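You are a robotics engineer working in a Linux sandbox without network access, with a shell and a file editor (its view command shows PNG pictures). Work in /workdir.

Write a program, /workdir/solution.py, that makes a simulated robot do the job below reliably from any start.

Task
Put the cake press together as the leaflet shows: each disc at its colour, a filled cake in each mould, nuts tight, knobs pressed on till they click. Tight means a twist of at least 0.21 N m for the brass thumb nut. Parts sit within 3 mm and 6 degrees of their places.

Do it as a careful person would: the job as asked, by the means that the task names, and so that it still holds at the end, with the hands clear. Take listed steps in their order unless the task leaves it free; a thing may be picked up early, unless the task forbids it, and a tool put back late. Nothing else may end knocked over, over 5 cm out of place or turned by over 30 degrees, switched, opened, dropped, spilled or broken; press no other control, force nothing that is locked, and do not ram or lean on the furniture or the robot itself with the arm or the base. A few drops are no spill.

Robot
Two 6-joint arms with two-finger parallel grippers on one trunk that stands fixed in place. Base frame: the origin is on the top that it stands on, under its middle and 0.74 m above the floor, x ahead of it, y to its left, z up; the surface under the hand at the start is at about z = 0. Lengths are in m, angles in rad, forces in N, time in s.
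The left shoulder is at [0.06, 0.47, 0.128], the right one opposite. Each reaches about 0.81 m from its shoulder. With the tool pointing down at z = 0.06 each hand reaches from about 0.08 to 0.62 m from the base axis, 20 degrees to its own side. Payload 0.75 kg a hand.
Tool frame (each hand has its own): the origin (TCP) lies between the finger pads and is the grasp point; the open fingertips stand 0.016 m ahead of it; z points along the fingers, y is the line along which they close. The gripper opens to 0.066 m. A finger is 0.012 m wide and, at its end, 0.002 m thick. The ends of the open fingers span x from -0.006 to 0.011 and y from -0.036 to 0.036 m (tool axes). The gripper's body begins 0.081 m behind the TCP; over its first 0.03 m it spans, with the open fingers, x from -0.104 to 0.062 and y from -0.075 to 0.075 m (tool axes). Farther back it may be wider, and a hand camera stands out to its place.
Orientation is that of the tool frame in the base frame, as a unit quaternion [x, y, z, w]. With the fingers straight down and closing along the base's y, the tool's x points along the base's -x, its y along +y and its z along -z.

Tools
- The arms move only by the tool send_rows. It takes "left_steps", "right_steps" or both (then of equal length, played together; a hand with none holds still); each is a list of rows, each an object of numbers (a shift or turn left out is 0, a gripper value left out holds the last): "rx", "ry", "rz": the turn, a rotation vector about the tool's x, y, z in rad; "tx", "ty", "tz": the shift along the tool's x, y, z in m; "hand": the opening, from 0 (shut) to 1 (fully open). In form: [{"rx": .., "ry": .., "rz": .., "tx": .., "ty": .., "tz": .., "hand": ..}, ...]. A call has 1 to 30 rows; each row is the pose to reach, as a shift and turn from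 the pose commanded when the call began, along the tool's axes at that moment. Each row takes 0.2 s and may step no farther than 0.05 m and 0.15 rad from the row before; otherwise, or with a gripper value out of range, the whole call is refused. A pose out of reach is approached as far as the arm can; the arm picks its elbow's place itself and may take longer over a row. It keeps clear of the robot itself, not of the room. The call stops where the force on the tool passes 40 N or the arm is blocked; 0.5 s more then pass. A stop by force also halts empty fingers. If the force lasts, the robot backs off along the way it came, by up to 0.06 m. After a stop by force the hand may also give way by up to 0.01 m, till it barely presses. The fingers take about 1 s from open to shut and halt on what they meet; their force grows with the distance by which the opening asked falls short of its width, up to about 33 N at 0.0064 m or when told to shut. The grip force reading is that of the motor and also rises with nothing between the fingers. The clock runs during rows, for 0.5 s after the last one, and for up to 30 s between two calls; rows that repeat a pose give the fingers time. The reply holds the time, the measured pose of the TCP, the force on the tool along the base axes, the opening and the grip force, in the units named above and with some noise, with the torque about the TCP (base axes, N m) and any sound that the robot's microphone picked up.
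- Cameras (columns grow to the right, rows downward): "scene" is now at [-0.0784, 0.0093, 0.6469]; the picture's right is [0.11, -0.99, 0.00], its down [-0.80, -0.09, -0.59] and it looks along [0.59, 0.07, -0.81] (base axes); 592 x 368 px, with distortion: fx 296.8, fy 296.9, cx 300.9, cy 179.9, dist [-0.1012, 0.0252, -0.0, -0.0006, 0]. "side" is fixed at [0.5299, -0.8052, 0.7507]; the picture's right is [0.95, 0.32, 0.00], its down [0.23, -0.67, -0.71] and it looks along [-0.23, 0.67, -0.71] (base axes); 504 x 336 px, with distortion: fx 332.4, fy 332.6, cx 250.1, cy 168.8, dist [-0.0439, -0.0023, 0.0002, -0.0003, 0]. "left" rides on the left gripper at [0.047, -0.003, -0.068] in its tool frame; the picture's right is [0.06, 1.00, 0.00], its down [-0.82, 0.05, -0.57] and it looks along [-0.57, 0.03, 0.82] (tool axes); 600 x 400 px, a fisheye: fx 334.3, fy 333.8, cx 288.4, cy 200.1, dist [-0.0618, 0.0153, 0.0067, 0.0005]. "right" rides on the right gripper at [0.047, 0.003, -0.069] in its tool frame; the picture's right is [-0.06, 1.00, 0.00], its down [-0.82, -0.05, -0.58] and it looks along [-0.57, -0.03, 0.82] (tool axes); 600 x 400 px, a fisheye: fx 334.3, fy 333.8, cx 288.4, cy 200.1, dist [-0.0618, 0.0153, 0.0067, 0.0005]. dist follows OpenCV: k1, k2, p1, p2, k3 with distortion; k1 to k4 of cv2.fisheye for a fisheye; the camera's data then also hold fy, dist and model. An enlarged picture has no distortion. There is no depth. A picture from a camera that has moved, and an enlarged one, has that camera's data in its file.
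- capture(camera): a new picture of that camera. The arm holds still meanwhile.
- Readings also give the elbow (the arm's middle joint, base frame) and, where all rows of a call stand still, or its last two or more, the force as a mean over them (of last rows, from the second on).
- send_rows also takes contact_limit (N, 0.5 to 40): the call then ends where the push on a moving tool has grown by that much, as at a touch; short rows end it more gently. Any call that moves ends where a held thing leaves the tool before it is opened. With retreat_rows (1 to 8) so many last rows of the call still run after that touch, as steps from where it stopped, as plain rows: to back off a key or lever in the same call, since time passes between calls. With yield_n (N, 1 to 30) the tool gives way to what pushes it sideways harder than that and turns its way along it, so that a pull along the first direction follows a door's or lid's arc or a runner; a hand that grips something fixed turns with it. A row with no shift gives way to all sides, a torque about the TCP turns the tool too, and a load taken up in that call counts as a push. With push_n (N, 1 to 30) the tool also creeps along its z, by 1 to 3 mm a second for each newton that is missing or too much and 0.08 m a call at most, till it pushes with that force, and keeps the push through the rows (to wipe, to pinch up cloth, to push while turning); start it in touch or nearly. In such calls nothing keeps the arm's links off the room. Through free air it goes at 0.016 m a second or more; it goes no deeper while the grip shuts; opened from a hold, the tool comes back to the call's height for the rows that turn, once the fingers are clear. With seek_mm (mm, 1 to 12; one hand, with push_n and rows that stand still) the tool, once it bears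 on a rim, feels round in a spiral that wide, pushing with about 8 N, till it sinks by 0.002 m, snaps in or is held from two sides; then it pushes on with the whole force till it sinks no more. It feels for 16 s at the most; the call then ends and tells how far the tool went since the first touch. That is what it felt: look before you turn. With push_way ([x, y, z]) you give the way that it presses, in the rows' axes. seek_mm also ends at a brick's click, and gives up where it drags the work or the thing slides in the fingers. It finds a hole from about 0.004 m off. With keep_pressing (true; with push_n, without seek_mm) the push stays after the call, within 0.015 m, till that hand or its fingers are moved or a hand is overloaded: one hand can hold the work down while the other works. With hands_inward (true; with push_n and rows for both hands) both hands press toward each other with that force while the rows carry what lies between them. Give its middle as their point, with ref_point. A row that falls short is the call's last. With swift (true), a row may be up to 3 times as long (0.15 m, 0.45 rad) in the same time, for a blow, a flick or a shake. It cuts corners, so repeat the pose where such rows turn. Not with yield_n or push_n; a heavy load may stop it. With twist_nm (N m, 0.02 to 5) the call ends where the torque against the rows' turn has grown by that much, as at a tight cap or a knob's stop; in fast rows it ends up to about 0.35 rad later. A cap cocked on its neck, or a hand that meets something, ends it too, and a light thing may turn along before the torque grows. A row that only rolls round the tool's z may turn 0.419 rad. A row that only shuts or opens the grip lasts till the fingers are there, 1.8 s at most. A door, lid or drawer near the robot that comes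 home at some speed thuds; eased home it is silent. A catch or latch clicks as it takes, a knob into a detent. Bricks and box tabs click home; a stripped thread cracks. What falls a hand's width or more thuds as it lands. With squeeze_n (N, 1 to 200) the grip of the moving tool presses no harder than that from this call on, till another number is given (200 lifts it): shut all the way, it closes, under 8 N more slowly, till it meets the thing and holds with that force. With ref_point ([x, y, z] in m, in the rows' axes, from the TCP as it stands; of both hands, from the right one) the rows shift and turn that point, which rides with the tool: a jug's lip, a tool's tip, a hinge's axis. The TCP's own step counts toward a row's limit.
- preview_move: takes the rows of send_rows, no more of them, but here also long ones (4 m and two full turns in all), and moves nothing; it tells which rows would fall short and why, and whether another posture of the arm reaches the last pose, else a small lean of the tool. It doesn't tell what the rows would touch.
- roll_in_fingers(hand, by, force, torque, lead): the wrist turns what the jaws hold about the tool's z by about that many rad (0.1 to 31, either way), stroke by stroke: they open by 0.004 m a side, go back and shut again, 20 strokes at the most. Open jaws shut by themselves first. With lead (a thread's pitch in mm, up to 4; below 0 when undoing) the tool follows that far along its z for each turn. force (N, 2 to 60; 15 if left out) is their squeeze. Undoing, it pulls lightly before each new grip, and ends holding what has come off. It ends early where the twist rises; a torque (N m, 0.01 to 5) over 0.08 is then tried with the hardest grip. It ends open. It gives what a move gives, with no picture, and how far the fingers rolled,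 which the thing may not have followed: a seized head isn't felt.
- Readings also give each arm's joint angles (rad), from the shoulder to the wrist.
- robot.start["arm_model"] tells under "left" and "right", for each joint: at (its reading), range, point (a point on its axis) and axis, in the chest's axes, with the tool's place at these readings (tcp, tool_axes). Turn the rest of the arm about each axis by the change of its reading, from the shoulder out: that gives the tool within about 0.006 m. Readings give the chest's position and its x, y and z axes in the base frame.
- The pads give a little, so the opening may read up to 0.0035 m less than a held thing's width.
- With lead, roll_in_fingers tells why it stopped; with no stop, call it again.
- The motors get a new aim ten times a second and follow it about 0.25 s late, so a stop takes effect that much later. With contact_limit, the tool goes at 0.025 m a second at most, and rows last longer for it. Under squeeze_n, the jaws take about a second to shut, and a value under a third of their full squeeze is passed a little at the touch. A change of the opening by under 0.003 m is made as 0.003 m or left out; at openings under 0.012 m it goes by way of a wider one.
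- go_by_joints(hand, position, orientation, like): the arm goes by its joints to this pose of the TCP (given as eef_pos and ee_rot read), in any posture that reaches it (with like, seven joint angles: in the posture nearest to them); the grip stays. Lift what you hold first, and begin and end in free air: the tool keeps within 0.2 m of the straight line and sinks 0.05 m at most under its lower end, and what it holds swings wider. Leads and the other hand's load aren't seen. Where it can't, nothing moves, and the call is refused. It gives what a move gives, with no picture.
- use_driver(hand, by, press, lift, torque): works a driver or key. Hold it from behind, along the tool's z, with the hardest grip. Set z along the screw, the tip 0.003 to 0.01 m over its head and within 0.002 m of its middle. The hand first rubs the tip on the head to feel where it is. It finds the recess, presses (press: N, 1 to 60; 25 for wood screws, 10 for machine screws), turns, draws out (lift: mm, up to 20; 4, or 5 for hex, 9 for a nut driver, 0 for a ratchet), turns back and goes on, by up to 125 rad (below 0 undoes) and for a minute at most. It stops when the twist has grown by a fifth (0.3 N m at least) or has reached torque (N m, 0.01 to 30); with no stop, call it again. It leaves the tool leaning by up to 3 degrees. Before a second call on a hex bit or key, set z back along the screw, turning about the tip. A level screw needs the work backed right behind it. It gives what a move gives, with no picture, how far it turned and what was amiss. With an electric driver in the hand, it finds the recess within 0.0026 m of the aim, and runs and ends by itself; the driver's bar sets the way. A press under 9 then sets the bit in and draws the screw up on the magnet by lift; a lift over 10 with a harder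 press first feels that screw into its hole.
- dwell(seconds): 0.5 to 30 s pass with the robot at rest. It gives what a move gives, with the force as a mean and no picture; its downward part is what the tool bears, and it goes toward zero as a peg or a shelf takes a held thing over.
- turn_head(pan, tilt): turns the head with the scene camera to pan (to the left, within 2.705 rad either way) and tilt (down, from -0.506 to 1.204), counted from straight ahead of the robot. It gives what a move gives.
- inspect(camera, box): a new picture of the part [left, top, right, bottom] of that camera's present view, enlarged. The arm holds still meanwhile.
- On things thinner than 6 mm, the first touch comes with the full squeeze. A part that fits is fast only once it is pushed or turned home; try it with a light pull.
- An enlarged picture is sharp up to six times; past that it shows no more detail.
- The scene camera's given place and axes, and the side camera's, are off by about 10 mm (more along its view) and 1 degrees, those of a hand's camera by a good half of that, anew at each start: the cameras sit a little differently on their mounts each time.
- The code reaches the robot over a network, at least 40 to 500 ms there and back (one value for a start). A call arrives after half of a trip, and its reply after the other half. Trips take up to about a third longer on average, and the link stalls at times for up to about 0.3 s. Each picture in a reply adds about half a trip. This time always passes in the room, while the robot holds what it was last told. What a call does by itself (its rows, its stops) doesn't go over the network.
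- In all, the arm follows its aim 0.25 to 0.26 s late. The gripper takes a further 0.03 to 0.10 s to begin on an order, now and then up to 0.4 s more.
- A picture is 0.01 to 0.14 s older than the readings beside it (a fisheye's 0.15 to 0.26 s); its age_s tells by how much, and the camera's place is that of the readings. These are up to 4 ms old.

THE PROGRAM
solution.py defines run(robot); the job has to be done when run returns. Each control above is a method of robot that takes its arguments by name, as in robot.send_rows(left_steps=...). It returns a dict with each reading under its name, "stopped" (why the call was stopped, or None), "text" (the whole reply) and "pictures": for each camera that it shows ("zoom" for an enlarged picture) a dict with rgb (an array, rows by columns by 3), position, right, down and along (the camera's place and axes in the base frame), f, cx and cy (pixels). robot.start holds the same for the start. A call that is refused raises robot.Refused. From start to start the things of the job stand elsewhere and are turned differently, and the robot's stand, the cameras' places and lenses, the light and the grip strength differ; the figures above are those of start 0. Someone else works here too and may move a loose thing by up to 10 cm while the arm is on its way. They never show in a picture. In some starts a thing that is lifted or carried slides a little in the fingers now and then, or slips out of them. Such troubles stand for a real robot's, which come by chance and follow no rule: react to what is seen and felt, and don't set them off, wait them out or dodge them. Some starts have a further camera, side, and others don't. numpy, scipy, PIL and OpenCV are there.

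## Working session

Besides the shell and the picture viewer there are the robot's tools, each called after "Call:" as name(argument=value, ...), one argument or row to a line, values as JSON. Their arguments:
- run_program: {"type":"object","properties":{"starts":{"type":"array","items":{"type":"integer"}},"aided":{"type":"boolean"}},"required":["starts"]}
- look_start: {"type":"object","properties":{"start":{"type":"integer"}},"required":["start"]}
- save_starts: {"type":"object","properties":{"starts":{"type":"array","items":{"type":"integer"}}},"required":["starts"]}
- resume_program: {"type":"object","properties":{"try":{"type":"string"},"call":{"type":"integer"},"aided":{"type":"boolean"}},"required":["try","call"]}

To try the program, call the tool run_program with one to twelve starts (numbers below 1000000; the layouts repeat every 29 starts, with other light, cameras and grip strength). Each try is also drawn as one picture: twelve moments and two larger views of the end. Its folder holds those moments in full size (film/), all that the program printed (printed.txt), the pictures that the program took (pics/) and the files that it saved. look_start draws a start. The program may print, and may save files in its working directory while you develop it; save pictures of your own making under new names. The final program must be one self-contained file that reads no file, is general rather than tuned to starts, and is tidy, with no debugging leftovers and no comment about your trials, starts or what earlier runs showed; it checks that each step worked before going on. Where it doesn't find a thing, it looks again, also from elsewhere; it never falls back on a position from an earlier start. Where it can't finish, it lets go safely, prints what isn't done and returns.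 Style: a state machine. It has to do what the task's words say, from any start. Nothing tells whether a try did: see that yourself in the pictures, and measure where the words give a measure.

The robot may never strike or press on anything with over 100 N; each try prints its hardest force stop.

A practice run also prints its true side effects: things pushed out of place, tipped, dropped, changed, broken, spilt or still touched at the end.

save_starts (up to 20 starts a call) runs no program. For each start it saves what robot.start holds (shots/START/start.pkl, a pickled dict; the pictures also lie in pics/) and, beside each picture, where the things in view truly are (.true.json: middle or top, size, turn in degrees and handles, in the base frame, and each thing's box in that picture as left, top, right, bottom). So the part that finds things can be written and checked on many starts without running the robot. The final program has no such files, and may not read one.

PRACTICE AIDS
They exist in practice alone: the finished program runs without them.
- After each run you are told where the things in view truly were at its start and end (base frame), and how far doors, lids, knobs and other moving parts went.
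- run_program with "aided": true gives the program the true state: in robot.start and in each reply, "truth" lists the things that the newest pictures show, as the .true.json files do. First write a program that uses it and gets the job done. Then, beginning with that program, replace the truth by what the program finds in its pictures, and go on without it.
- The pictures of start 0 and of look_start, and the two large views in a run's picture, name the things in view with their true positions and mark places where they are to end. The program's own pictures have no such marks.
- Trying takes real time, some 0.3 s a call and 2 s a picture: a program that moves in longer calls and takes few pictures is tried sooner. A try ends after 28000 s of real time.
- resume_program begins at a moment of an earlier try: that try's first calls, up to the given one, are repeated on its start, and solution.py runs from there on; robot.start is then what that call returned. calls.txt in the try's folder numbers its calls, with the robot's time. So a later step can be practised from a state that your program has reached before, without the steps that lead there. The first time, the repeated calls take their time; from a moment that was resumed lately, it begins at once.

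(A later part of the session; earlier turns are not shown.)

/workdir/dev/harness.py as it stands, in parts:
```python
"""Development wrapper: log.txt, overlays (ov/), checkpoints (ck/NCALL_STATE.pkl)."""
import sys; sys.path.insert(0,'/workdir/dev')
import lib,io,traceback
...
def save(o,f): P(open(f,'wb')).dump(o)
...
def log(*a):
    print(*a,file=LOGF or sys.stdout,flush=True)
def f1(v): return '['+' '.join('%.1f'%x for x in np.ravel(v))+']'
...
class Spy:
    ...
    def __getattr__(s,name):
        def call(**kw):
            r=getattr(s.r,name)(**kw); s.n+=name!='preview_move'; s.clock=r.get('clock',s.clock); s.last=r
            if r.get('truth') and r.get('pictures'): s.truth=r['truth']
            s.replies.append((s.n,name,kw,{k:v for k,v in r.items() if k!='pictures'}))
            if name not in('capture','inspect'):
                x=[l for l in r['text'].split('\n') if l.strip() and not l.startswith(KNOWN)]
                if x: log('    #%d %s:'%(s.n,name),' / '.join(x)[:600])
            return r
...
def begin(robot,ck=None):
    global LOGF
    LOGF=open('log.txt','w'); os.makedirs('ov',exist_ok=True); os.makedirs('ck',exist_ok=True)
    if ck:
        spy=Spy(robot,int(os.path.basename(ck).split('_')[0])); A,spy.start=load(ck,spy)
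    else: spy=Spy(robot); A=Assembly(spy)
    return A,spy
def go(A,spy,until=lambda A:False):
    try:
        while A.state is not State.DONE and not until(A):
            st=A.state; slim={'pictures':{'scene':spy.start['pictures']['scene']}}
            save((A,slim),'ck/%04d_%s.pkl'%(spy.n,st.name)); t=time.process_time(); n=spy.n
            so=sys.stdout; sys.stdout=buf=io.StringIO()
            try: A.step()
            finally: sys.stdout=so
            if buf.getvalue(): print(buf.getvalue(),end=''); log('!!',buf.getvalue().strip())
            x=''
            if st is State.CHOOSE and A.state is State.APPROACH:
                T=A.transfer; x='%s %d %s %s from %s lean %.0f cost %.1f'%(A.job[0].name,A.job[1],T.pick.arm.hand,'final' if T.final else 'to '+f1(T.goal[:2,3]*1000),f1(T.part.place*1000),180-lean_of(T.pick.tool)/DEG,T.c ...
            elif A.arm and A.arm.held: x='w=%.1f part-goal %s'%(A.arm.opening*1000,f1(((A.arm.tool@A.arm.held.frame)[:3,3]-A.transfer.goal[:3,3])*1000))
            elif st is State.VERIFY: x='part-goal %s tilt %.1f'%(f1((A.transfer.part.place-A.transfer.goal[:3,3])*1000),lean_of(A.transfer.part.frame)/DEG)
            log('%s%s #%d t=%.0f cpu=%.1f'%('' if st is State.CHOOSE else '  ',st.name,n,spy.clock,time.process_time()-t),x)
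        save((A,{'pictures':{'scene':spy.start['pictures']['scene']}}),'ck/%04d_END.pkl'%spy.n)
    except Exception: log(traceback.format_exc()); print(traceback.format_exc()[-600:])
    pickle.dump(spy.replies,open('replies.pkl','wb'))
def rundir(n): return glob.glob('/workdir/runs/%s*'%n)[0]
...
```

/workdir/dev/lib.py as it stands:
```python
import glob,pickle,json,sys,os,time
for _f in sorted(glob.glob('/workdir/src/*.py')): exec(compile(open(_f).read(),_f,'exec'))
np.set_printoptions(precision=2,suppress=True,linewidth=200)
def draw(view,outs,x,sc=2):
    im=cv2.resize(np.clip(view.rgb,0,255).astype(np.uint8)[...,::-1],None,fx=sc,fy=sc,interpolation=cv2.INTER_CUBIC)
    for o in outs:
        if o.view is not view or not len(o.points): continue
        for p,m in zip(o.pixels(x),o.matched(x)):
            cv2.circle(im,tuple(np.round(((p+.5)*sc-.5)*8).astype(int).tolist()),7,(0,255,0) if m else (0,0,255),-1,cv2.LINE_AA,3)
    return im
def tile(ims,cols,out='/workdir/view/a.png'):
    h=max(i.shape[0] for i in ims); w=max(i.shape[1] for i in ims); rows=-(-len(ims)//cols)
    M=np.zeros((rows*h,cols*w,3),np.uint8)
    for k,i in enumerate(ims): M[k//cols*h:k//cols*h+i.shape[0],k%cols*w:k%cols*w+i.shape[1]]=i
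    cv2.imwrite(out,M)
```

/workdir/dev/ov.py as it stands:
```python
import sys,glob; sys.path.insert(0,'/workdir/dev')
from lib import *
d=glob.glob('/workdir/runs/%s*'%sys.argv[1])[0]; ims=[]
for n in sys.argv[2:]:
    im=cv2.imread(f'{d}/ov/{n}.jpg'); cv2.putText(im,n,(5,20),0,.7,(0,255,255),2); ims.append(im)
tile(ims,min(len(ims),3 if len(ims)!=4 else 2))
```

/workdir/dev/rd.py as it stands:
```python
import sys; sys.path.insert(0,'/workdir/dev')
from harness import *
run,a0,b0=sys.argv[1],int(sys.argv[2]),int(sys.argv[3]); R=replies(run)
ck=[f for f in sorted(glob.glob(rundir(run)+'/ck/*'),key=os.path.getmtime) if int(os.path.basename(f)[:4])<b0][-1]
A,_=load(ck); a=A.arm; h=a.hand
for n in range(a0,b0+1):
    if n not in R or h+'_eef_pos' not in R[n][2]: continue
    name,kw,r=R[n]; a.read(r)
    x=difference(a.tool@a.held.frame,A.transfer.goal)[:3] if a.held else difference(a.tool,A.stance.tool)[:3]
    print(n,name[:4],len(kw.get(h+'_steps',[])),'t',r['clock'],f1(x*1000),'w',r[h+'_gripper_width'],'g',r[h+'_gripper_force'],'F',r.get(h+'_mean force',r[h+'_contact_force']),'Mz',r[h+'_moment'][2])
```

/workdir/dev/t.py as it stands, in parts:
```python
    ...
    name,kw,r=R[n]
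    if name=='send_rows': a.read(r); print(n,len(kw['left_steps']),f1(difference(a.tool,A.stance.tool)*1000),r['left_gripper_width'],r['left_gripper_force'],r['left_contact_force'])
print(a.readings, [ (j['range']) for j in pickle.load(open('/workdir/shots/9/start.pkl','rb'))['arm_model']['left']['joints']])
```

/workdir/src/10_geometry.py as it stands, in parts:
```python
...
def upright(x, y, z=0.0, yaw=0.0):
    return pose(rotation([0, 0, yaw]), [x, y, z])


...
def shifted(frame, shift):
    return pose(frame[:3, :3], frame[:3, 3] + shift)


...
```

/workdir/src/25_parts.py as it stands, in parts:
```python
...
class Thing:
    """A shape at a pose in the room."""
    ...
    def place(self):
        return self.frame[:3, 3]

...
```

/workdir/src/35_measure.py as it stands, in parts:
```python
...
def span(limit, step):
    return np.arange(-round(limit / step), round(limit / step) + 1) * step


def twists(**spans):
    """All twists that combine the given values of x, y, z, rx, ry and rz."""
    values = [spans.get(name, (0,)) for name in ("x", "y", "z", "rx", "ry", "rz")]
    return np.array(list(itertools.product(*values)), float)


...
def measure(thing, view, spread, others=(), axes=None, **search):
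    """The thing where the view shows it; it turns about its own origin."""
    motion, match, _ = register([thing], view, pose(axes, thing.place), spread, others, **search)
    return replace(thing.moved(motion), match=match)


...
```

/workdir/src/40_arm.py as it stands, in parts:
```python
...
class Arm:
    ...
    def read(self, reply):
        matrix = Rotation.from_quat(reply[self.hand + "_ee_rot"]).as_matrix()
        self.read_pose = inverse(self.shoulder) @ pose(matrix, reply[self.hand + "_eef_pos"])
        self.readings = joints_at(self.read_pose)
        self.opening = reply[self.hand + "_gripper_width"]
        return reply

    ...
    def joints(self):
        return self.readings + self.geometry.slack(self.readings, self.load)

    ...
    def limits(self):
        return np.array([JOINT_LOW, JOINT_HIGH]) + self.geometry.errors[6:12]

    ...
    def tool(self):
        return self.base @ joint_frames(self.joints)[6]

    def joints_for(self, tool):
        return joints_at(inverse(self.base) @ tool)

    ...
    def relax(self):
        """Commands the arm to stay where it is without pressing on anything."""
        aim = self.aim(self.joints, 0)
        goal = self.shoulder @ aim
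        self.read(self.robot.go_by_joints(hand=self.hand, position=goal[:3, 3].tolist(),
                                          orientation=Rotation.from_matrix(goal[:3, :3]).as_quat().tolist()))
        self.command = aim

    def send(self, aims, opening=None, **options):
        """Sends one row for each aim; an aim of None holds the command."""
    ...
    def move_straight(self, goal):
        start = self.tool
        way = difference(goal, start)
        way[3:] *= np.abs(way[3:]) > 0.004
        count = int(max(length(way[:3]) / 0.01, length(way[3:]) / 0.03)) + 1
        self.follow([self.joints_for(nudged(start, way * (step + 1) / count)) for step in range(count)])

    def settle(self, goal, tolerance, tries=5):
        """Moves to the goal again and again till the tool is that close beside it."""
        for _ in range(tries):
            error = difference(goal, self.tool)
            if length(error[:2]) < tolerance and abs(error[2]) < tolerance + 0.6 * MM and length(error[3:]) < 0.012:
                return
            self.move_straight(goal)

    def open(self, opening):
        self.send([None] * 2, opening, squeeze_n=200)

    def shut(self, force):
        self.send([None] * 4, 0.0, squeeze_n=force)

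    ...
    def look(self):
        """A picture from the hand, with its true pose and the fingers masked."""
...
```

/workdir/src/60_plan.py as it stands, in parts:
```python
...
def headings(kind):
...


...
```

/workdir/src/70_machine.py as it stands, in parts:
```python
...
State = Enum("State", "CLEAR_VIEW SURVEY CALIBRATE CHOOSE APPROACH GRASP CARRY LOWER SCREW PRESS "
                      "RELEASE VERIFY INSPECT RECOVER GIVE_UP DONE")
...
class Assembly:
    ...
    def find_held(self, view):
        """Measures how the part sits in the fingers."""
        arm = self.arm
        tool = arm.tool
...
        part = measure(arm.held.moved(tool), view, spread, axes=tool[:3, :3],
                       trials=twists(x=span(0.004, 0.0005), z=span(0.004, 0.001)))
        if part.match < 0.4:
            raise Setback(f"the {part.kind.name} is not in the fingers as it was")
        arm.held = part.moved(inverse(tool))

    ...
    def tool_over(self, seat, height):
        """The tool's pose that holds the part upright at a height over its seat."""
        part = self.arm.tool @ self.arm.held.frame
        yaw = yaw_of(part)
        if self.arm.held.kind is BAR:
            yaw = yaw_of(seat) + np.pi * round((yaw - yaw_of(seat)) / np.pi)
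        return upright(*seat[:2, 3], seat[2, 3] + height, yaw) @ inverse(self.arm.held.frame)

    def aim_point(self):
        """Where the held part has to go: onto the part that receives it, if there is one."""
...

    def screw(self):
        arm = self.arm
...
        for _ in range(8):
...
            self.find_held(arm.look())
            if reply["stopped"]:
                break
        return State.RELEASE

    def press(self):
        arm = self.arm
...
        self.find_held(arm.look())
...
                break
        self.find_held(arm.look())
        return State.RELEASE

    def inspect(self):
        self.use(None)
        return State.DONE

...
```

View /workdir/view/a.png

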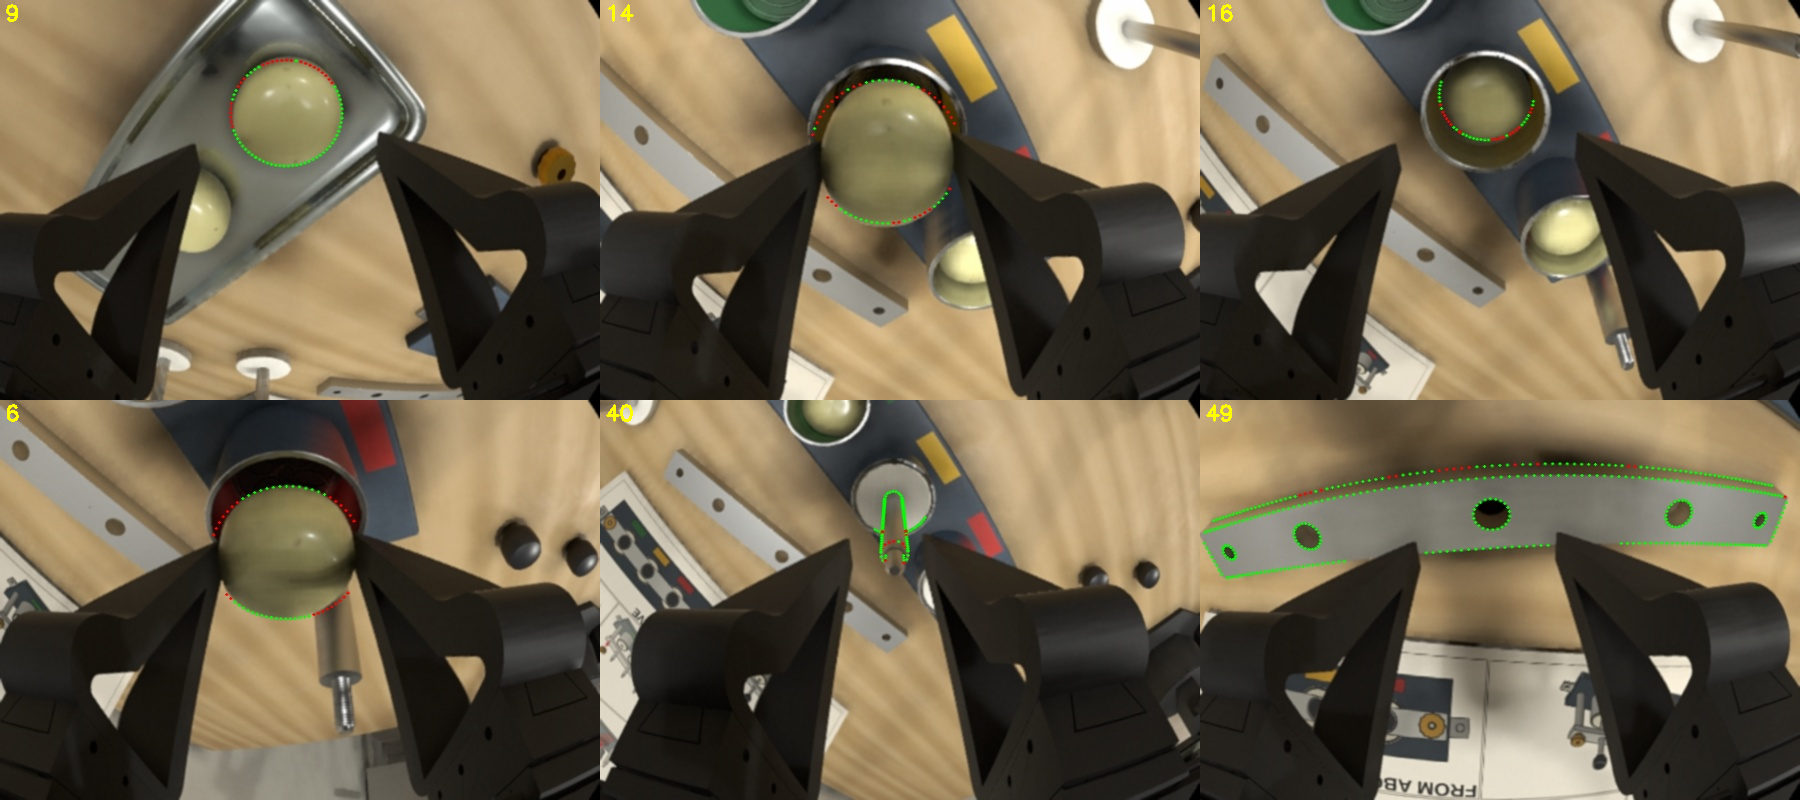

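```bash
cd /workdir; python3 - <<'E'
p='/workdir/src/60_plan.py'; s=open(p).read()
s=s.replace('''    """The turns about its axis after which a part is as it was."""
    return [upright(0, 0, 0, angle) for angle in np.arange(0, 360, 180 if kind is BAR else 10) * DEG]''','''    """The turns about a part's axis at which the fingers can close on it."""
    return [upright(0, 0, 0, angle * DEG) for angle in ((90, 270) if kind is BAR else range(0, 360, 10))]''')
open(p,'w').write(s)
p='/workdir/src/70_machine.py'; s=open(p).read()
s=s.replace("        spread = (0.005, 0.0005, 0.005, 0.005, 0.1, 0)\n","        spread = (0.003, 0, 0, 0, 0, 0) if arm.held.kind is CAKE else (0.005, 0.0005, 0.005, 0.005, 0.1, 0.02 * (arm.held.kind is BAR))\n")
a=s.index("    def screw(self):"); b=s.index("    def inspect(self):")
s=s[:a]+'''    def screw(self):
        arm = self.arm
        arm.move_straight(self.tool_over(self.aim_point(), NUT.entry - NUT.seat - 0.003))
        for _ in range(8):
            reply = arm.read(self.robot.roll_in_fingers(hand=arm.hand, by=12.0, force=20, torque=0.3, lead=1.25))
            arm.command = None
            self.find_held(arm.look())
            if reply["stopped"]:
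                break
        return State.RELEASE

    def press(self):
        arm = self.arm
        arm.move_straight(self.tool_over(self.aim_point(), 0.0))
        self.find_held(arm.look())
        for force in (4, 8, 14, 20, 28):
            reply = arm.send([None] * 5, push_n=force)
            if "click" in reply["text"]:
                break
        self.find_held(arm.look())
        return State.RELEASE

'''+s[b:]
open(p,'w').write(s)
E
echo "012 0378_CHOOSE" > dev/resume.txt
```

```text
(no output)
```

Call:
resume_program(
  try="012_start9",
  call=378,
  aided=true,
)

```text
start 9: the program ran to its end; ended at 856 s after 61 calls; force stops 0; side effects: press bar is still touched; press nut is still touched; picture: runs/013_start9/film.png
truly, at the start (base frame, m): red pattern disc middle [0.437, 0.253, 0.007], turned -20.0 degrees; tall ring mould middle [0.288, 0.403, 0.025], turned 11.0 degrees; filled cake middle [0.237, -0.349, 0.017], turned -99.0 degrees; plunger middle [0.151, 0.045, 0.057], turned -93.0 degrees; yellow pattern disc middle [0.52, 0.303, 0.007], turned -67.0 degrees; tall ring mould middle [0.406, 0.337, 0.025], turned -92.0 degrees; filled cake middle [0.311, -0.362, 0.017], turned -29.0 degrees; plunger middle [0.445, -0.226, 0.057], turned -93.0 degrees; green pattern disc middle [0.322, 0.254, 0.007], turned -40.0 degrees; tall ring mould middle [0.416, 0.455, 0.025], turned -64.0 degrees; filled cake middle [0.385, -0.374, 0.017], turned 41.0 degrees; plunger middle [0.498, -0.307, 0.057], turned -77.0 degrees; guide bar middle [0.425, 0.011, 0.006], turned -78.0 degrees; black knob middle [0.167, 0.211, 0.014], turned -102.0 degrees; black knob middle [0.089, 0.25, 0.014], turned 114.0 degrees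; black knob middle [0.168, 0.36, 0.014], turned -98.0 degrees
truly, at the end (base frame, m): red pattern disc middle [0.3, 0.098, 0.023], turned -40.0 degrees; tall ring mould middle [0.3, -0.067, 0.041], turned -39.0 degrees; filled cake middle [0.3, 0.012, 0.043], turned -71.0 degrees; plunger middle [0.298, 0.097, 0.113], turned -71.0 degrees; yellow pattern disc middle [0.3, 0.014, 0.023], turned -116.0 degrees; tall ring mould middle [0.3, 0.099, 0.041], turned -131.0 degrees; filled cake middle [0.297, -0.066, 0.043], turned 0.0 degrees; plunger middle [0.3, -0.067, 0.113], turned -65.0 degrees; green pattern disc middle [0.299, -0.067, 0.023], turned -60.0 degrees; tall ring mould middle [0.3, 0.013, 0.041], turned -124.0 degrees; filled cake middle [0.299, 0.101, 0.043], turned 88.0 degrees; plunger middle [0.3, 0.014, 0.113], turned -40.0 degrees; guide bar middle [0.3, 0.014, 0.108], turned 90.0 degrees; black knob middle [0.167, 0.211, 0.014], turned -102.0 degrees; black knob middle [0.089, 0.25, 0.014], turned 114.0 degrees; black knob middle [0.168, 0.36, 0.014], turned -98.0 degrees
Setback in SCREW: the nut is not in the fingers as it was
```

```bash
cd /workdir; cut -c1-420 runs/013*/log.txt | head -60
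```

```text
CHOOSE #378 t=0 cpu=0.0 bar 0 left final from [424.8 10.6 0.0] lean 10 cost 3.2
    ov1 approach bar m=0.95 [0.2 -0.4 0.1 0.0 0.0 -0.3]
  APPROACH #378 t=710 cpu=0.3 
    ov2 find_held bar m=0.97 [0.3 0.0 -0.2 -0.1 0.8 -0.9]
  GRASP #386 t=726 cpu=0.1 w=31.7 part-goal [125.1 -4.4 -88.4]
  CARRY #396 t=737 cpu=0.1 w=31.7 part-goal [-0.7 -0.9 71.6]
    ov3 find_plate plate m=0.87 [-0.2 0.3 -0.3 0.1 0.3 0.7]
    ov4 find_held bar m=0.86 [0.0 -0.0 0.0 0.0 -0.5 0.2]
    ov5 find_plate plate m=0.00 [0.0 0.0 0.0 0.0 0.0 0.0]
    ov6 find_held bar m=0.94 [-0.2 0.0 -0.0 0.2 -18.8 3.0]
  LOWER #399 t=761 cpu=0.3 w=31.7 part-goal [-0.1 -0.1 0.5]
  RELEASE #412 t=765 cpu=0.0 
    ov7 find_plate plate m=0.91 [-0.1 -0.5 0.3 0.1 0.0 0.2]
    ov8 verify bar m=0.92 [-0.2 0.8 0.4 -1.4 -0.6 0.5]
  VERIFY #414 t=765 cpu=0.1 part-goal [-0.3 0.8 0.4] tilt 0.1
CHOOSE #415 t=765 cpu=0.2 nut 0 left final from [73.3 -104.5 -0.0] lean 0 cost 0.0
    ov9 approach nut m=0.76 [-0.1 -0.6 -0.1 0.0 0.0 -0.0]
  APPROACH #415 t=781 cpu=0.4 
    ov10 find_held nut m=0.60 [-0.0 0.0 -0.3 0.1 7.1 -0.0]
  GRASP #420 t=798 cpu=0.1 w=29.1 part-goal [-226.0 -259.7 -96.2]
  CARRY #431 t=806 cpu=0.2 w=29.1 part-goal [-0.3 -0.8 22.9]
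    ov11 find_plate plate m=0.91 [0.1 -0.3 0.2 -0.1 -0.0 -0.1]
    ov12 find_held nut m=0.75 [0.8 -0.0 -0.7 0.0 27.2 -0.0]
    ov13 find_plate plate m=0.91 [-0.4 0.1 -0.3 0.0 0.0 0.3]
    ov14 find_held nut m=0.70 [0.4 -0.0 -0.5 0.1 3.6 -0.0]
  LOWER #433 t=808 cpu=0.2 w=29.1 part-goal [0.1 0.1 14.2]
    #438 roll_in_fingers: fingers rolled: 2.618 / strokes: 2 / stopped: the grip shut on nothing
    ov15 find_held nut m=0.19 [-2.0 0.2 -7.5 0.3 -9.7 -0.0]
!! Setback in SCREW: the nut is not in the fingers as it was
  SCREW #436 t=856 cpu=0.1 w=29.5 part-goal [6.2 1.3 -7.9]
  RECOVER #439 t=856 cpu=0.0 w=29.5 part-goal [6.2 1.3 -7.9]
```

```bash
cd /workdir; python3 dev/rd.py 013 400 412; python3 dev/rd.py 013 435 439; python3 dev/ov.py 013 4 5 14 15
```

```text
401 send 24 t 742.3 [-2.8 5.2 61.1] w 0.0317 g 29.0 F [-2.2, 3.3, -1.0] Mz -0.07
402 send 4 t 743.7 [-2.5 5.7 62.0] w 0.0317 g 28.6 F [2.9, -7.1, 3.6] Mz 0.04
403 send 4 t 745.1 [-3.7 6.6 60.6] w 0.0317 g 29.3 F [7.8, -13.5, 7.6] Mz 0.01
404 send 5 t 746.8 [-3.3 6.3 63.1] w 0.0317 g 29.0 F [-0.1, 2.3, -0.5] Mz -0.01
405 send 4 t 748.2 [-2.5 5.5 61.2] w 0.0317 g 29.0 F [-8.9, 17.3, -9.2] Mz 0.02
407 send 8 t 750.7 [-0.1 0.2 66.7] w 0.0317 g 29.4 F [-3.5, 7.7, -10.2] Mz -0.03
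408 send 4 t 752.1 [-0.0 0.1 66.6] w 0.0317 g 28.4 F [9.3, -19.1, 4.4] Mz 0.07
409 send 4 t 753.7 [-0.1 0.3 66.0] w 0.0317 g 28.8 F [8.7, -17.5, 3.3] Mz 0.03
410 send 7 t 755.8 [-0.9 0.4 68.2] w 0.0317 g 29.2 F [-7.3, 13.9, -11.3] Mz -0.03
411 send 4 t 757.2 [0.0 -0.5 68.2] w 0.0317 g 29.3 F [8.3, -16.1, 4.5] Mz 0.08
412 send 15 t 760.8 [-0.4 0.1 0.2] w 0.0317 g 29.3 F [6.8, -14.5, 5.1] Mz 0.04
435 send 8 t 808.2 [0.1 0.1 14.2] w 0.0291 g 29.2 F [1.5, -2.2, -1.1] Mz -0.04
437 send 6 t 810.2 [-0.2 0.4 8.1] w 0.0291 g 29.2 F [3.1, -2.8, 2.7] Mz 0.0
438 roll 0 t 855.6 [6.2 1.3 -7.9] w 0.0295 g 17.8 F [1.07, 1.97, 5.86] Mz -0.04
```

View /workdir/view/a.png

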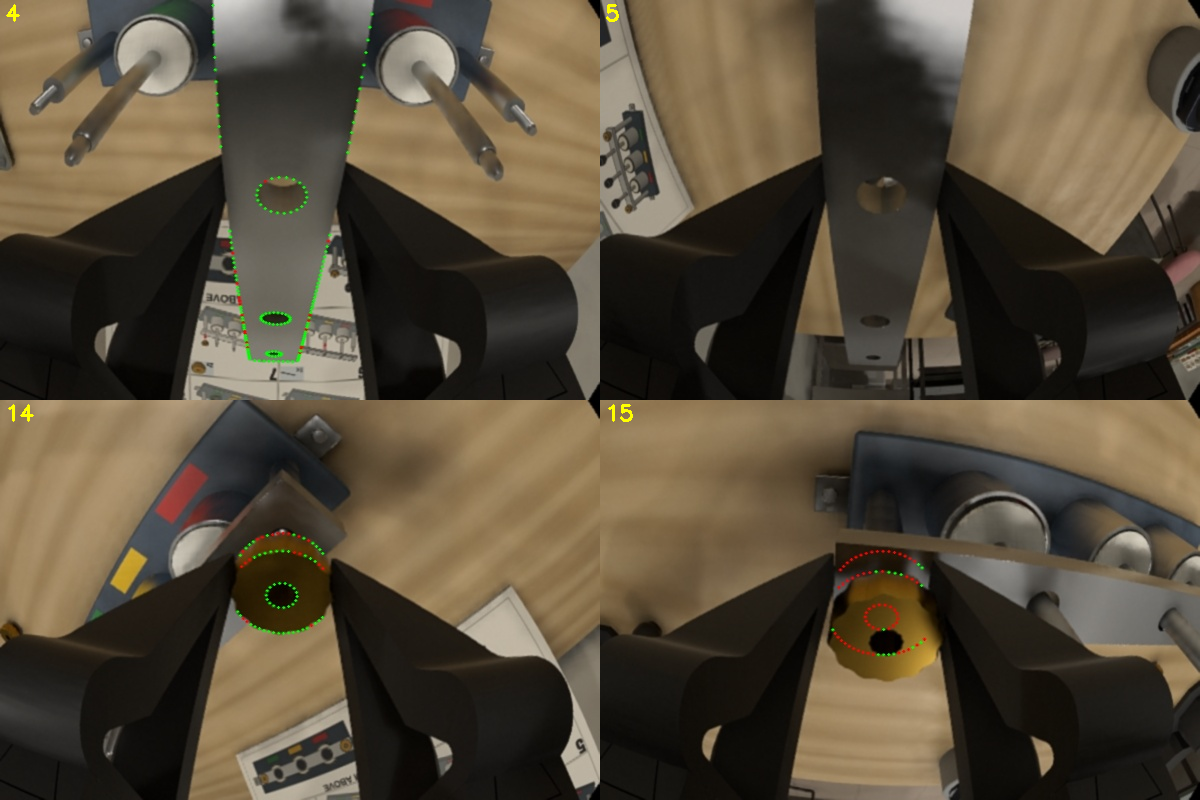

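```bash
cd /workdir
cp solution.py dev/wrapper.py; cat > solution.py <<'E'
import sys; sys.path.insert(0,'/workdir/dev')
from harness import *
def run(robot):
    A,spy=begin(robot,rundir('013')+'/ck/0436_SCREW.pkl'); a=A.arm; seat=A.aim_point()
    def rep(t):
        r=spy.last; log(t,spy.n,'t%.0f'%spy.clock,f1(((a.tool@a.held.frame)[:3,3]-seat[:3,3])*1000),'roll %.3f'%a.readings[5],'w',a.opening,'g',r['left_gripper_force'],'Mz',r['left_moment'][2])
    def see():
        v=a.look(); p=Thing(NUT.shape,shifted(seat,.006*UP),NUT)
        s=measure(p,v,(.001,.001,.01,0,0,0),trials=twists(z=span(.008,.0005))); log('   nut',f1((s.place-seat[:3,3])*1000),'%.2f'%s.match); return s.place[2]-seat[2,3]
    def roll(to,dz,rate=.4,**kw):
        q=a.joints; n=int(abs(to-q[5])/rate)+1; t0=a.tool
        qs=[q]+[a.joints_for(shifted(t0,dz*UP*(i+1)/n)) for i in range(n)]
        for i in range(n): qs[i+1][5]=q[5]+(to-q[5])*(i+1)/n
        s=np.sign(np.round(qs[-1]-q,5))
        a.send([a.aim(x,s) for x in qs[1:]],**kw)
    lo,hi=a.limits[:,5]
    roll(lo,0); rep('back'); a.settle(A.tool_over(seat,.014),.0005); rep('settled')
    a.move_straight(A.tool_over(seat,.006)); rep('down'); see()
    for k in range(6): roll(lo+(k+1)*(hi-lo)/6,-.002); rep('roll')
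    z=see()
    a.move_straight(shifted(a.tool,.004*UP)); rep('pull'); z=see()
    for k in range(9):
        a.open(.039); roll(lo,0); a.settle(A.tool_over(seat,z),.0008,3); a.shut(12); rep('grip')
        roll(hi,-.001,twist_nm=.15); rep('stroke'); st=spy.last['stopped']; z=see()
        if st: break
    save((A,{'pictures':{'scene':spy.start['pictures']['scene']}}),'ck/%04d_END.pkl'%spy.n)
    for k in range(3): a.read(spy.dwell(seconds=.5)); rep('dwell')
    a.relax(); a.shut(200); rep('hard')
    for k in range(8): roll(a.joints[5]+.01*(k+1),0,.01); rep('creep')
    a.relax(); a.open(.039); see()
E
```

```text
(no output)
```

Call:
resume_program(
  try="013_start9",
  call=436,
  aided=true,
)

```text
start 9: the program crashed; ended at 815 s after 5 calls; force stops 0; side effects: press nut is still touched; picture: runs/014_start9/film.png
truly, at the start (base frame, m): red pattern disc middle [0.437, 0.253, 0.007], turned -20.0 degrees; tall ring mould middle [0.288, 0.403, 0.025], turned 11.0 degrees; filled cake middle [0.237, -0.349, 0.017], turned -99.0 degrees; plunger middle [0.151, 0.045, 0.057], turned -93.0 degrees; yellow pattern disc middle [0.52, 0.303, 0.007], turned -67.0 degrees; tall ring mould middle [0.406, 0.337, 0.025], turned -92.0 degrees; filled cake middle [0.311, -0.362, 0.017], turned -29.0 degrees; plunger middle [0.445, -0.226, 0.057], turned -93.0 degrees; green pattern disc middle [0.322, 0.254, 0.007], turned -40.0 degrees; tall ring mould middle [0.416, 0.455, 0.025], turned -64.0 degrees; filled cake middle [0.385, -0.374, 0.017], turned 41.0 degrees; plunger middle [0.498, -0.307, 0.057], turned -77.0 degrees; guide bar middle [0.425, 0.011, 0.006], turned -78.0 degrees; black knob middle [0.167, 0.211, 0.014],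 turned -102.0 degrees; black knob middle [0.089, 0.25, 0.014], turned 114.0 degrees; black knob middle [0.168, 0.36, 0.014], turned -98.0 degrees
truly, at the end (base frame, m): red pattern disc middle [0.3, 0.098, 0.023], turned -40.0 degrees; tall ring mould middle [0.3, -0.067, 0.041], turned -39.0 degrees; plunger middle [0.299, 0.098, 0.113], turned -73.0 degrees; tall ring mould middle [0.3, 0.098, 0.041], turned -131.0 degrees; plunger middle [0.3, -0.067, 0.113], turned -65.0 degrees; tall ring mould middle [0.3, 0.013, 0.041], turned -124.0 degrees; plunger middle [0.3, 0.015, 0.113], turned -40.0 degrees; guide bar middle [0.299, 0.016, 0.108], turned 90.0 degrees; black knob middle [0.167, 0.211, 0.014], turned -102.0 degrees; black knob middle [0.089, 0.25, 0.014], turned 114.0 degrees; black knob middle [0.168, 0.36, 0.014], turned -98.0 degrees; brass thumb nut middle [0.3, 0.153, 0.131], turned -92.0 degrees; brass thumb nut middle [0.155, -0.195, 0.009], turned 71.0 degrees; narrow steel tray middle [0.311, -0.362, 0.006], turned -99.0 degrees; leaflet middle [0.614, 0.021, 0.133], turned -91.0 degrees
Traceback (most recent call last):
  File "solution.py", line 19, in run
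    for k in range(6): roll(lo+(k+1)*(hi-lo)/6,-.002); rep('roll')
                       ~~~~^^^^^^^^^^^^^^^^^^^^^^^^^^
  File "solution.py", line 15, in roll
    a.send([a.aim(x,s) for x in qs[1:]],**kw)
    ~~~~~~^^^^^^^^^^^^^^^^^^^^^^^^^^^^^^^^^^^
  File "/workdir/src/40_arm.py", line 221, in send
    reply = self.read(self.robot.send_rows(**{self.hand + "_steps": rows}, **options))
                      ~~~~~~~~~~~~~~~~~~~~^^^^^^^^^^^^^^^^^^^^^^^^^^^^^^^^^^^^^^^^^^^
  File "/workdir/dev/harness.py", line 27, in call
    r=getattr(s.r,name)(**kw); s.n+=name!='preview_move'; s.clock=r.get('clock',s.clock); s.last=r
Refused: row 1 steps farther than a row can; nothing moved
```

```bash
cd /workdir; grep -v " ov" runs/014*/log.txt | cut -c1-220
```

```text
back 437 t811 [2.1 -3.3 14.4] roll -2.973 w 0.0291 g 29.3 Mz -0.03
settled 438 t813 [0.2 0.1 13.1] roll -2.972 w 0.0291 g 29.1 Mz -0.05
down 439 t815 [0.2 -0.6 8.1] roll -2.971 w 0.0291 g 29.0 Mz 0.02
   nut [-0.0 -0.2 7.4] 0.62
```

```bash
cd /workdir; sed -i 's/for x in qs\[1:\]\],\*\*kw)/for x in qs[1:]],swift=True,**kw)/' solution.py; sed -i 's/^    lo,hi=a.limits\[:,5\]/    lo,hi=a.limits[:,5]; log(a.held.frame); a.held.frame=pose(DOWNWARD,[0.0005,0,a.held.frame[2,3]+.001])/' solution.py
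```

```text
(no output)
```

Call:
resume_program(
  try="013_start9",
  call=436,
  aided=true,
)

```text
start 9: the program ran to its end; ended at 920 s after 64 calls; force stops 0; side effects: none; picture: runs/015_start9/film.png
truly, at the start (base frame, m): red pattern disc middle [0.437, 0.253, 0.007], turned -20.0 degrees; tall ring mould middle [0.288, 0.403, 0.025], turned 11.0 degrees; filled cake middle [0.237, -0.349, 0.017], turned -99.0 degrees; plunger middle [0.151, 0.045, 0.057], turned -93.0 degrees; yellow pattern disc middle [0.52, 0.303, 0.007], turned -67.0 degrees; tall ring mould middle [0.406, 0.337, 0.025], turned -92.0 degrees; filled cake middle [0.311, -0.362, 0.017], turned -29.0 degrees; plunger middle [0.445, -0.226, 0.057], turned -93.0 degrees; green pattern disc middle [0.322, 0.254, 0.007], turned -40.0 degrees; tall ring mould middle [0.416, 0.455, 0.025], turned -64.0 degrees; filled cake middle [0.385, -0.374, 0.017], turned 41.0 degrees; plunger middle [0.498, -0.307, 0.057], turned -77.0 degrees; guide bar middle [0.425, 0.011, 0.006], turned -78.0 degrees; black knob middle [0.167, 0.211, 0.014], turned -102.0 degrees; black knob middle [0.089, 0.25, 0.014], turned 114.0 degrees; black knob middle [0.168, 0.36, 0.014], turned -98.0 degrees
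truly, at the end (base frame, m): tall ring mould middle [0.3, -0.067, 0.041], turned -39.0 degrees; plunger middle [0.299, 0.098, 0.113], turned -73.0 degrees; tall ring mould middle [0.3, 0.098, 0.041], turned -131.0 degrees; plunger middle [0.3, -0.067, 0.113], turned -65.0 degrees; tall ring mould middle [0.3, 0.013, 0.041], turned -124.0 degrees; plunger middle [0.3, 0.015, 0.113], turned -40.0 degrees; guide bar middle [0.299, 0.016, 0.108], turned 90.0 degrees; black knob middle [0.167, 0.211, 0.014], turned -102.0 degrees; black knob middle [0.089, 0.25, 0.014], turned 114.0 degrees; black knob middle [0.168, 0.36, 0.014], turned -98.0 degrees; brass thumb nut middle [0.3, 0.153, 0.123], turned -99.0 degrees; brass thumb nut middle [0.155, -0.195, 0.009], turned 71.0 degrees; narrow steel tray middle [0.311, -0.362, 0.006], turned -99.0 degrees; leaflet middle [0.614, 0.021, 0.133], turned -91.0 degrees
```

```bash
cd /workdir; grep -v " ov" runs/015*/log.txt | cut -c1-220
```

```text
[[ 0.    1.   -0.04  0.  ]
 [ 1.   -0.    0.    0.  ]
 [ 0.   -0.04 -1.    0.02]
 [ 0.    0.    0.    1.  ]]
back 437 t810 [1.6 -1.8 13.3] roll -2.972 w 0.0291 g 29.5 Mz 0.0
settled 442 t818 [-0.3 0.7 13.0] roll -2.968 w 0.0291 g 29.4 Mz 0.01
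down 443 t820 [-0.1 0.3 7.0] roll -2.966 w 0.0291 g 29.6 Mz -0.01
   nut [0.1 0.0 7.4] 0.66
roll 445 t821 [0.1 0.1 7.1] roll -1.997 w 0.0291 g 28.9 Mz 0.08
roll 446 t823 [0.3 -0.0 6.9] roll -1.002 w 0.0291 g 28.7 Mz 0.05
roll 447 t824 [0.4 -0.3 6.6] roll -0.003 w 0.0291 g 29.0 Mz 0.09
roll 448 t825 [0.3 -0.4 6.3] roll 0.985 w 0.0291 g 29.3 Mz 0.05
roll 449 t826 [0.1 -0.2 6.0] roll 1.983 w 0.0291 g 29.1 Mz 0.04
roll 450 t828 [0.0 0.2 5.7] roll 2.972 w 0.0291 g 29.4 Mz 0.07
   nut [0.1 -0.0 6.3] 0.60
pull 452 t829 [-0.1 0.2 6.4] roll 2.970 w 0.0291 g 29.1 Mz -0.01
   nut [0.2 -0.2 6.3] 0.66
grip 456 t837 [0.0 0.5 6.4] roll -2.982 w 0.0289 g 10.8 Mz -0.04
stroke 457 t841 [0.1 0.0 4.8] roll 2.975 w 0.0287 g 10.1 Mz 0.05
   nut [0.1 -0.2 4.8] 0.65
grip 461 t848 [0.1 0.2 5.1] roll -2.983 w 0.0295 g 11.0 Mz 0.0
stroke 462 t852 [0.1 0.0 3.6] roll 2.970 w 0.0295 g 11.0 Mz 0.05
   nut [0.1 -0.1 3.8] 0.59
grip 466 t859 [0.2 -0.0 3.6] roll -2.986 w 0.0295 g 10.7 Mz -0.01
stroke 467 t863 [0.2 -0.2 2.1] roll 2.966 w 0.0295 g 10.6 Mz 0.06
   nut [0.0 -0.1 2.6] 0.62
grip 472 t872 [0.0 0.1 2.9] roll -2.964 w 0.0287 g 11.2 Mz -0.01
stroke 473 t876 [0.4 -0.3 0.6] roll 2.978 w 0.0287 g 11.1 Mz 0.1
   nut [0.2 -0.2 1.5] 0.67
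grip 477 t883 [0.2 -0.0 0.9] roll -2.985 w 0.0295 g 10.8 Mz 0.01
stroke 478 t887 [0.2 0.1 -0.6] roll 2.973 w 0.0295 g 11.0 Mz 0.03
   nut [0.1 -0.1 0.5] 0.65
grip 482 t895 [0.0 0.4 -0.4] roll -2.990 w 0.0295 g 10.9 Mz -0.02
    #483 send_rows: stopped in row 11 (left hand): the torque grew by the amount asked; the commanded pose is now the measured one
stroke 483 t898 [1.1 5.9 -3.1] roll 0.812 w 0.0283 g 8.1 Mz -0.19
   nut [0.3 -0.0 -0.2] 0.59
dwell 485 t899 [1.0 5.9 -3.2] roll 0.795 w 0.0281 g 9.7 Mz -0.12
dwell 486 t900 [1.0 5.9 -3.2] roll 0.797 w 0.0281 g 9.9 Mz -0.11
dwell 487 t902 [1.0 5.9 -3.2] roll 0.797 w 0.0281 g 9.9 Mz -0.08
hard 489 t904 [0.9 5.9 -3.2] roll 0.795 w 0.0277 g 28.4 Mz 0.04
creep 490 t905 [0.9 6.0 -3.2] roll 0.794 w 0.0277 g 28.3 Mz 0.09
creep 491 t906 [1.0 6.2 -3.1] roll 0.805 w 0.0277 g 27.6 Mz 0.14
creep 492 t908 [1.3 6.4 -3.2] roll 0.824 w 0.0276 g 27.6 Mz 0.11
creep 493 t909 [1.6 6.8 -3.0] roll 0.866 w 0.0274 g 26.3 Mz 0.05
creep 494 t911 [2.1 7.5 -2.9] roll 0.908 w 0.0272 g 26.5 Mz 0.12
creep 495 t913 [2.5 7.9 -2.8] roll 0.955 w 0.0272 g 26.1 Mz 0.25
creep 496 t915 [2.8 8.4 -3.2] roll 1.008 w 0.027 g 25.5 Mz 0.04
creep 497 t918 [4.1 9.2 -2.7] roll 1.083 w 0.0266 g 24.1 Mz 0.12
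   nut [0.3 -0.1 0.0] 0.55
```

```bash
cd /workdir
cat > solution.py <<'E'
import sys; sys.path.insert(0,'/workdir/dev')
from harness import *
def run(robot):
    A,spy=begin(robot,rundir('015')+'/ck/0484_END.pkl'); spy.n=478; a=A.arm; seat=A.aim_point(); a.read(robot.start); a.command=None
    def rep(t):
        r=spy.last; log(t,spy.n,'t%.0f'%spy.clock,f1(((a.tool@a.held.frame)[:3,3]-seat[:3,3])*1000),'roll %.3f'%a.readings[5],'w',a.opening,'g',r['left_gripper_force'],'Mz',r['left_moment'][2],'Fz',r['left_contact_force'][2])
    def see(K=NUT):
        v=a.look(); p=Thing(K.shape,shifted(seat,.004*UP),K)
        s=measure(p,v,(.001,.001,.01,0,0,0),trials=twists(z=span(.008,.0005))); log('   seen',f1((s.place-seat[:3,3])*1000),'%.2f'%s.match); return s.place[2]-seat[2,3]
    def roll(to,dz,rate=.4,**kw):
        q=a.joints; n=int(abs(to-q[5])/rate)+1; t0=a.tool
        qs=[q]+[a.joints_for(shifted(t0,dz*UP*(i+1)/n)) for i in range(n)]
        for i in range(n): qs[i+1][5]=q[5]+(to-q[5])*(i+1)/n
        s=np.sign(np.round(qs[-1]-q,5))
        a.send([a.aim(x,s) for x in qs[1:]],swift=True,**kw)
    lo,hi=a.limits[:,5]
    a.held.frame[0,3]=.002
    a.open(.039); roll(lo,0); a.settle(A.tool_over(seat,.0005),.0008,3); a.shut(200); rep('grip')
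    roll(lo+2.5,0,twist_nm=.06); rep('fast')
    roll(a.joints[5]+2.9,0,.1,twist_nm=.06); rep('slow'); a.relax(); see()
    a.open(.039); a.settle(A.tool_over(seat,0),.0006,4); a.shut(200); rep('grip'); q=a.joints; r0=a.readings[5]
    for k in range(1,17):
        a.send([a.aim(q+[0,0,0,0,0,.012*k],0)]*2); rep('creep %.0f lag %.0f'%(12*k,12*k-1000*(a.readings[5]-r0)))
    a.relax(); A.state=State.RELEASE
    go(A,spy,lambda A:A.state is State.CHOOSE)
    A.bench.seated[NUT,1]=[p for p in A.bench.loose if p.kind is NUT][0]
    go(A,spy,lambda A:A.state is State.PRESS); seat=A.aim_point()
    for h in (.008,.004,0,-.004,-.008,-.012,-.016,-.02):
        a.move_straight(A.tool_over(seat,h)); rep('press %.0f'%(h*1000)); c='lick' in spy.last['text']; see(KNOB)
        if c: break
    A.state=State.RELEASE; go(A,spy,lambda A:A.state is State.CHOOSE)
E
```

```text
(no output)
```

Call:
resume_program(
  try="015_start9",
  call=478,
)

```text
start 9: the program ran to its end; ended at 981 s after 73 calls; force stops 0; side effects: none; picture: runs/016_start9/film.png
truly, at the start (base frame, m): red pattern disc middle [0.437, 0.253, 0.007], turned -20.0 degrees; tall ring mould middle [0.288, 0.403, 0.025], turned 11.0 degrees; filled cake middle [0.237, -0.349, 0.017], turned -99.0 degrees; plunger middle [0.151, 0.045, 0.057], turned -93.0 degrees; yellow pattern disc middle [0.52, 0.303, 0.007], turned -67.0 degrees; tall ring mould middle [0.406, 0.337, 0.025], turned -92.0 degrees; filled cake middle [0.311, -0.362, 0.017], turned -29.0 degrees; plunger middle [0.445, -0.226, 0.057], turned -93.0 degrees; green pattern disc middle [0.322, 0.254, 0.007], turned -40.0 degrees; tall ring mould middle [0.416, 0.455, 0.025], turned -64.0 degrees; filled cake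 middle [0.385, -0.374, 0.017], turned 41.0 degrees; plunger middle [0.498, -0.307, 0.057], turned -77.0 degrees; guide bar middle [0.425, 0.011, 0.006], turned -78.0 degrees; black knob middle [0.167, 0.211, 0.014], turned -102.0 degrees; black knob middle [0.089, 0.25, 0.014], turned 114.0 degrees; black knob middle [0.168, 0.36, 0.014], turned -98.0 degrees
truly, at the end (base frame, m): tall ring mould middle [0.3, -0.067, 0.041], turned -39.0 degrees; plunger middle [0.3, 0.097, 0.111], turned -72.0 degrees; tall ring mould middle [0.3, 0.098, 0.041], turned -131.0 degrees; plunger middle [0.3, -0.067, 0.113], turned -65.0 degrees; tall ring mould middle [0.3, 0.013, 0.041], turned -124.0 degrees; plunger middle [0.3, 0.015, 0.113], turned -40.0 degrees; guide bar middle [0.299, 0.016, 0.108], turned 90.0 degrees; black knob middle [0.167, 0.211, 0.014], turned -102.0 degrees; black knob middle [0.3, 0.097, 0.17], turned 134.0 degrees; black knob middle [0.168, 0.36, 0.014], turned -98.0 degrees; brass thumb nut middle [0.3, 0.153, 0.123], turned -97.0 degrees; brass thumb nut middle [0.155, -0.195, 0.009], turned 71.0 degrees; narrow steel tray middle [0.311, -0.362, 0.006], turned -99.0 degrees; leaflet middle [0.614, 0.021, 0.133], turned -91.0 degrees
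```

```bash
cd /workdir; grep -v " ov.* see\| ov.*plate" runs/016*/log.txt | cut -c1-220
```

```text
grip 484 t897 [0.4 -0.2 1.0] roll -2.967 w 0.0291 g 29.5 Mz -0.03 Fz 0.0
    #485 send_rows: stopped in row 7 (left hand): the torque grew by the amount asked; the commanded pose is now the measured one
fast 485 t900 [-3.5 0.6 0.8] roll -0.724 w 0.0283 g 29.4 Mz -0.07 Fz 5.0
    #487 send_rows: stopped in row 3 (left hand): the torque grew by the amount asked; the commanded pose is now the measured one
slow 487 t902 [-3.3 0.8 0.9] roll -0.684 w 0.0283 g 29.1 Mz -0.13 Fz 0.7
   seen [0.5 -0.1 -0.4] 0.62
grip 495 t911 [1.0 -0.1 0.1] roll -0.676 w 0.0285 g 28.8 Mz -0.01 Fz -0.7
creep 12 lag 10 496 t912 [1.0 -0.1 0.1] roll -0.674 w 0.0285 g 28.9 Mz 0.06 Fz -0.1
creep 24 lag 13 497 t913 [1.0 -0.0 0.1] roll -0.665 w 0.0283 g 28.8 Mz 0.15 Fz -0.6
creep 36 lag 12 498 t914 [1.0 -0.1 0.1] roll -0.652 w 0.0283 g 28.7 Mz 0.17 Fz -5.9
creep 48 lag 13 499 t915 [1.1 -0.1 0.1] roll -0.641 w 0.0283 g 28.6 Mz 0.14 Fz -2.9
creep 60 lag 13 500 t916 [1.1 -0.1 0.1] roll -0.629 w 0.0283 g 29.2 Mz 0.18 Fz -0.4
creep 72 lag 21 501 t917 [1.1 -0.1 0.1] roll -0.625 w 0.0283 g 29.2 Mz 0.21 Fz -0.3
creep 84 lag 19 502 t918 [1.0 -0.1 0.1] roll -0.611 w 0.0283 g 28.6 Mz 0.19 Fz -0.9
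creep 96 lag 20 503 t919 [1.0 -0.2 0.1] roll -0.600 w 0.0283 g 29.0 Mz 0.22 Fz 0.4
creep 108 lag 21 504 t920 [1.0 -0.1 0.1] roll -0.588 w 0.0283 g 28.9 Mz 0.22 Fz 0.7
creep 120 lag 17 505 t921 [0.9 -0.1 0.1] roll -0.573 w 0.0283 g 28.8 Mz 0.21 Fz -0.1
creep 132 lag 18 506 t922 [0.9 -0.2 0.1] roll -0.561 w 0.0283 g 28.9 Mz 0.21 Fz 0.6
creep 144 lag 19 507 t923 [0.9 -0.1 0.2] roll -0.550 w 0.0283 g 29.2 Mz 0.21 Fz 0.0
creep 156 lag 22 508 t924 [0.9 -0.1 0.2] roll -0.542 w 0.0283 g 28.7 Mz 0.27 Fz -0.4
creep 168 lag 21 509 t925 [0.9 -0.1 0.2] roll -0.529 w 0.0283 g 29.2 Mz 0.26 Fz 0.5
creep 180 lag 20 510 t926 [0.9 -0.2 0.2] roll -0.516 w 0.0283 g 28.9 Mz 0.25 Fz -0.2
creep 192 lag 24 511 t927 [0.9 -0.1 0.2] roll -0.508 w 0.0283 g 28.4 Mz 0.3 Fz 0.1
  RELEASE #512 t=932 cpu=0.0 
    ov3 verify nut m=0.63 [-0.9 0.3 -0.1 0.0 0.0 0.0]
  VERIFY #514 t=932 cpu=0.1 part-goal [0.0 0.2 -0.1] tilt 0.0
CHOOSE #515 t=932 cpu=0.0 knob 0 left final from [88.9 249.8 -0.0] lean 0 cost 0.0
    ov4 approach knob m=0.64 [-0.1 -0.4 -0.3 -0.0 0.0 0.0]
  APPROACH #515 t=940 cpu=0.1 
    ov5 find_held knob m=0.71 [-0.5 0.1 0.0 0.4 6.4 0.0]
  GRASP #519 t=950 cpu=0.1 w=30.6 part-goal [-208.5 152.4 -141.5]
  CARRY #525 t=956 cpu=0.1 w=30.6 part-goal [-0.2 0.1 28.3]
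    ov7 find_held knob m=0.72 [0.0 -0.0 -0.0 0.3 0.0 -0.0]
    ov9 find_held knob m=0.70 [-0.2 -0.0 0.1 0.3 -2.6 0.0]
  LOWER #527 t=962 cpu=0.2 w=30.6 part-goal [0.9 0.0 16.7]
press 8 533 t963 [0.3 -0.7 8.1] roll 0.081 w 0.0306 g 29.4 Mz -0.01 Fz -2.6
   seen [0.2 -0.6 8.2] 0.69
press 4 535 t965 [0.8 -0.0 4.8] roll 0.088 w 0.0306 g 28.7 Mz 0.01 Fz -5.1
   seen [0.7 0.2 5.0] 0.71
press 0 537 t967 [0.9 -0.2 -0.9] roll 0.085 w 0.0306 g 29.0 Mz 0.02 Fz 8.3
   seen [0.7 -0.0 -0.6] 0.69
press -4 539 t969 [0.1 0.5 -1.5] roll 0.082 w 0.0306 g 28.9 Mz 0.02 Fz 1.1
   seen [-0.1 0.7 -1.2] 0.71
press -8 541 t970 [0.4 -0.0 -3.2] roll 0.082 w 0.0306 g 28.7 Mz -0.04 Fz 9.1
   seen [0.1 0.4 -2.9] 0.71
press -12 543 t972 [0.5 -0.2 -5.5] roll 0.083 w 0.0306 g 29.4 Mz -0.05 Fz 9.3
   seen [0.1 0.3 -5.2] 0.69
    #545 send_rows: heard: snap
press -16 545 t974 [1.0 -0.5 -3.8] roll 0.081 w 0.0306 g 29.1 Mz -0.03 Fz 11.4
   seen [0.7 -0.2 -3.3] 0.68
press -20 547 t976 [1.1 -0.8 -3.5] roll 0.082 w 0.0306 g 28.9 Mz -0.01 Fz 11.9
   seen [0.7 -0.3 -2.9] 0.71
  RELEASE #548 t=980 cpu=0.0 
    ov19 verify knob m=0.72 [-1.3 1.5 -1.6 -0.0 0.0 -0.0]
  VERIFY #550 t=980 cpu=0.1 part-goal [0.3 0.4 -1.6] tilt 0.0
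```

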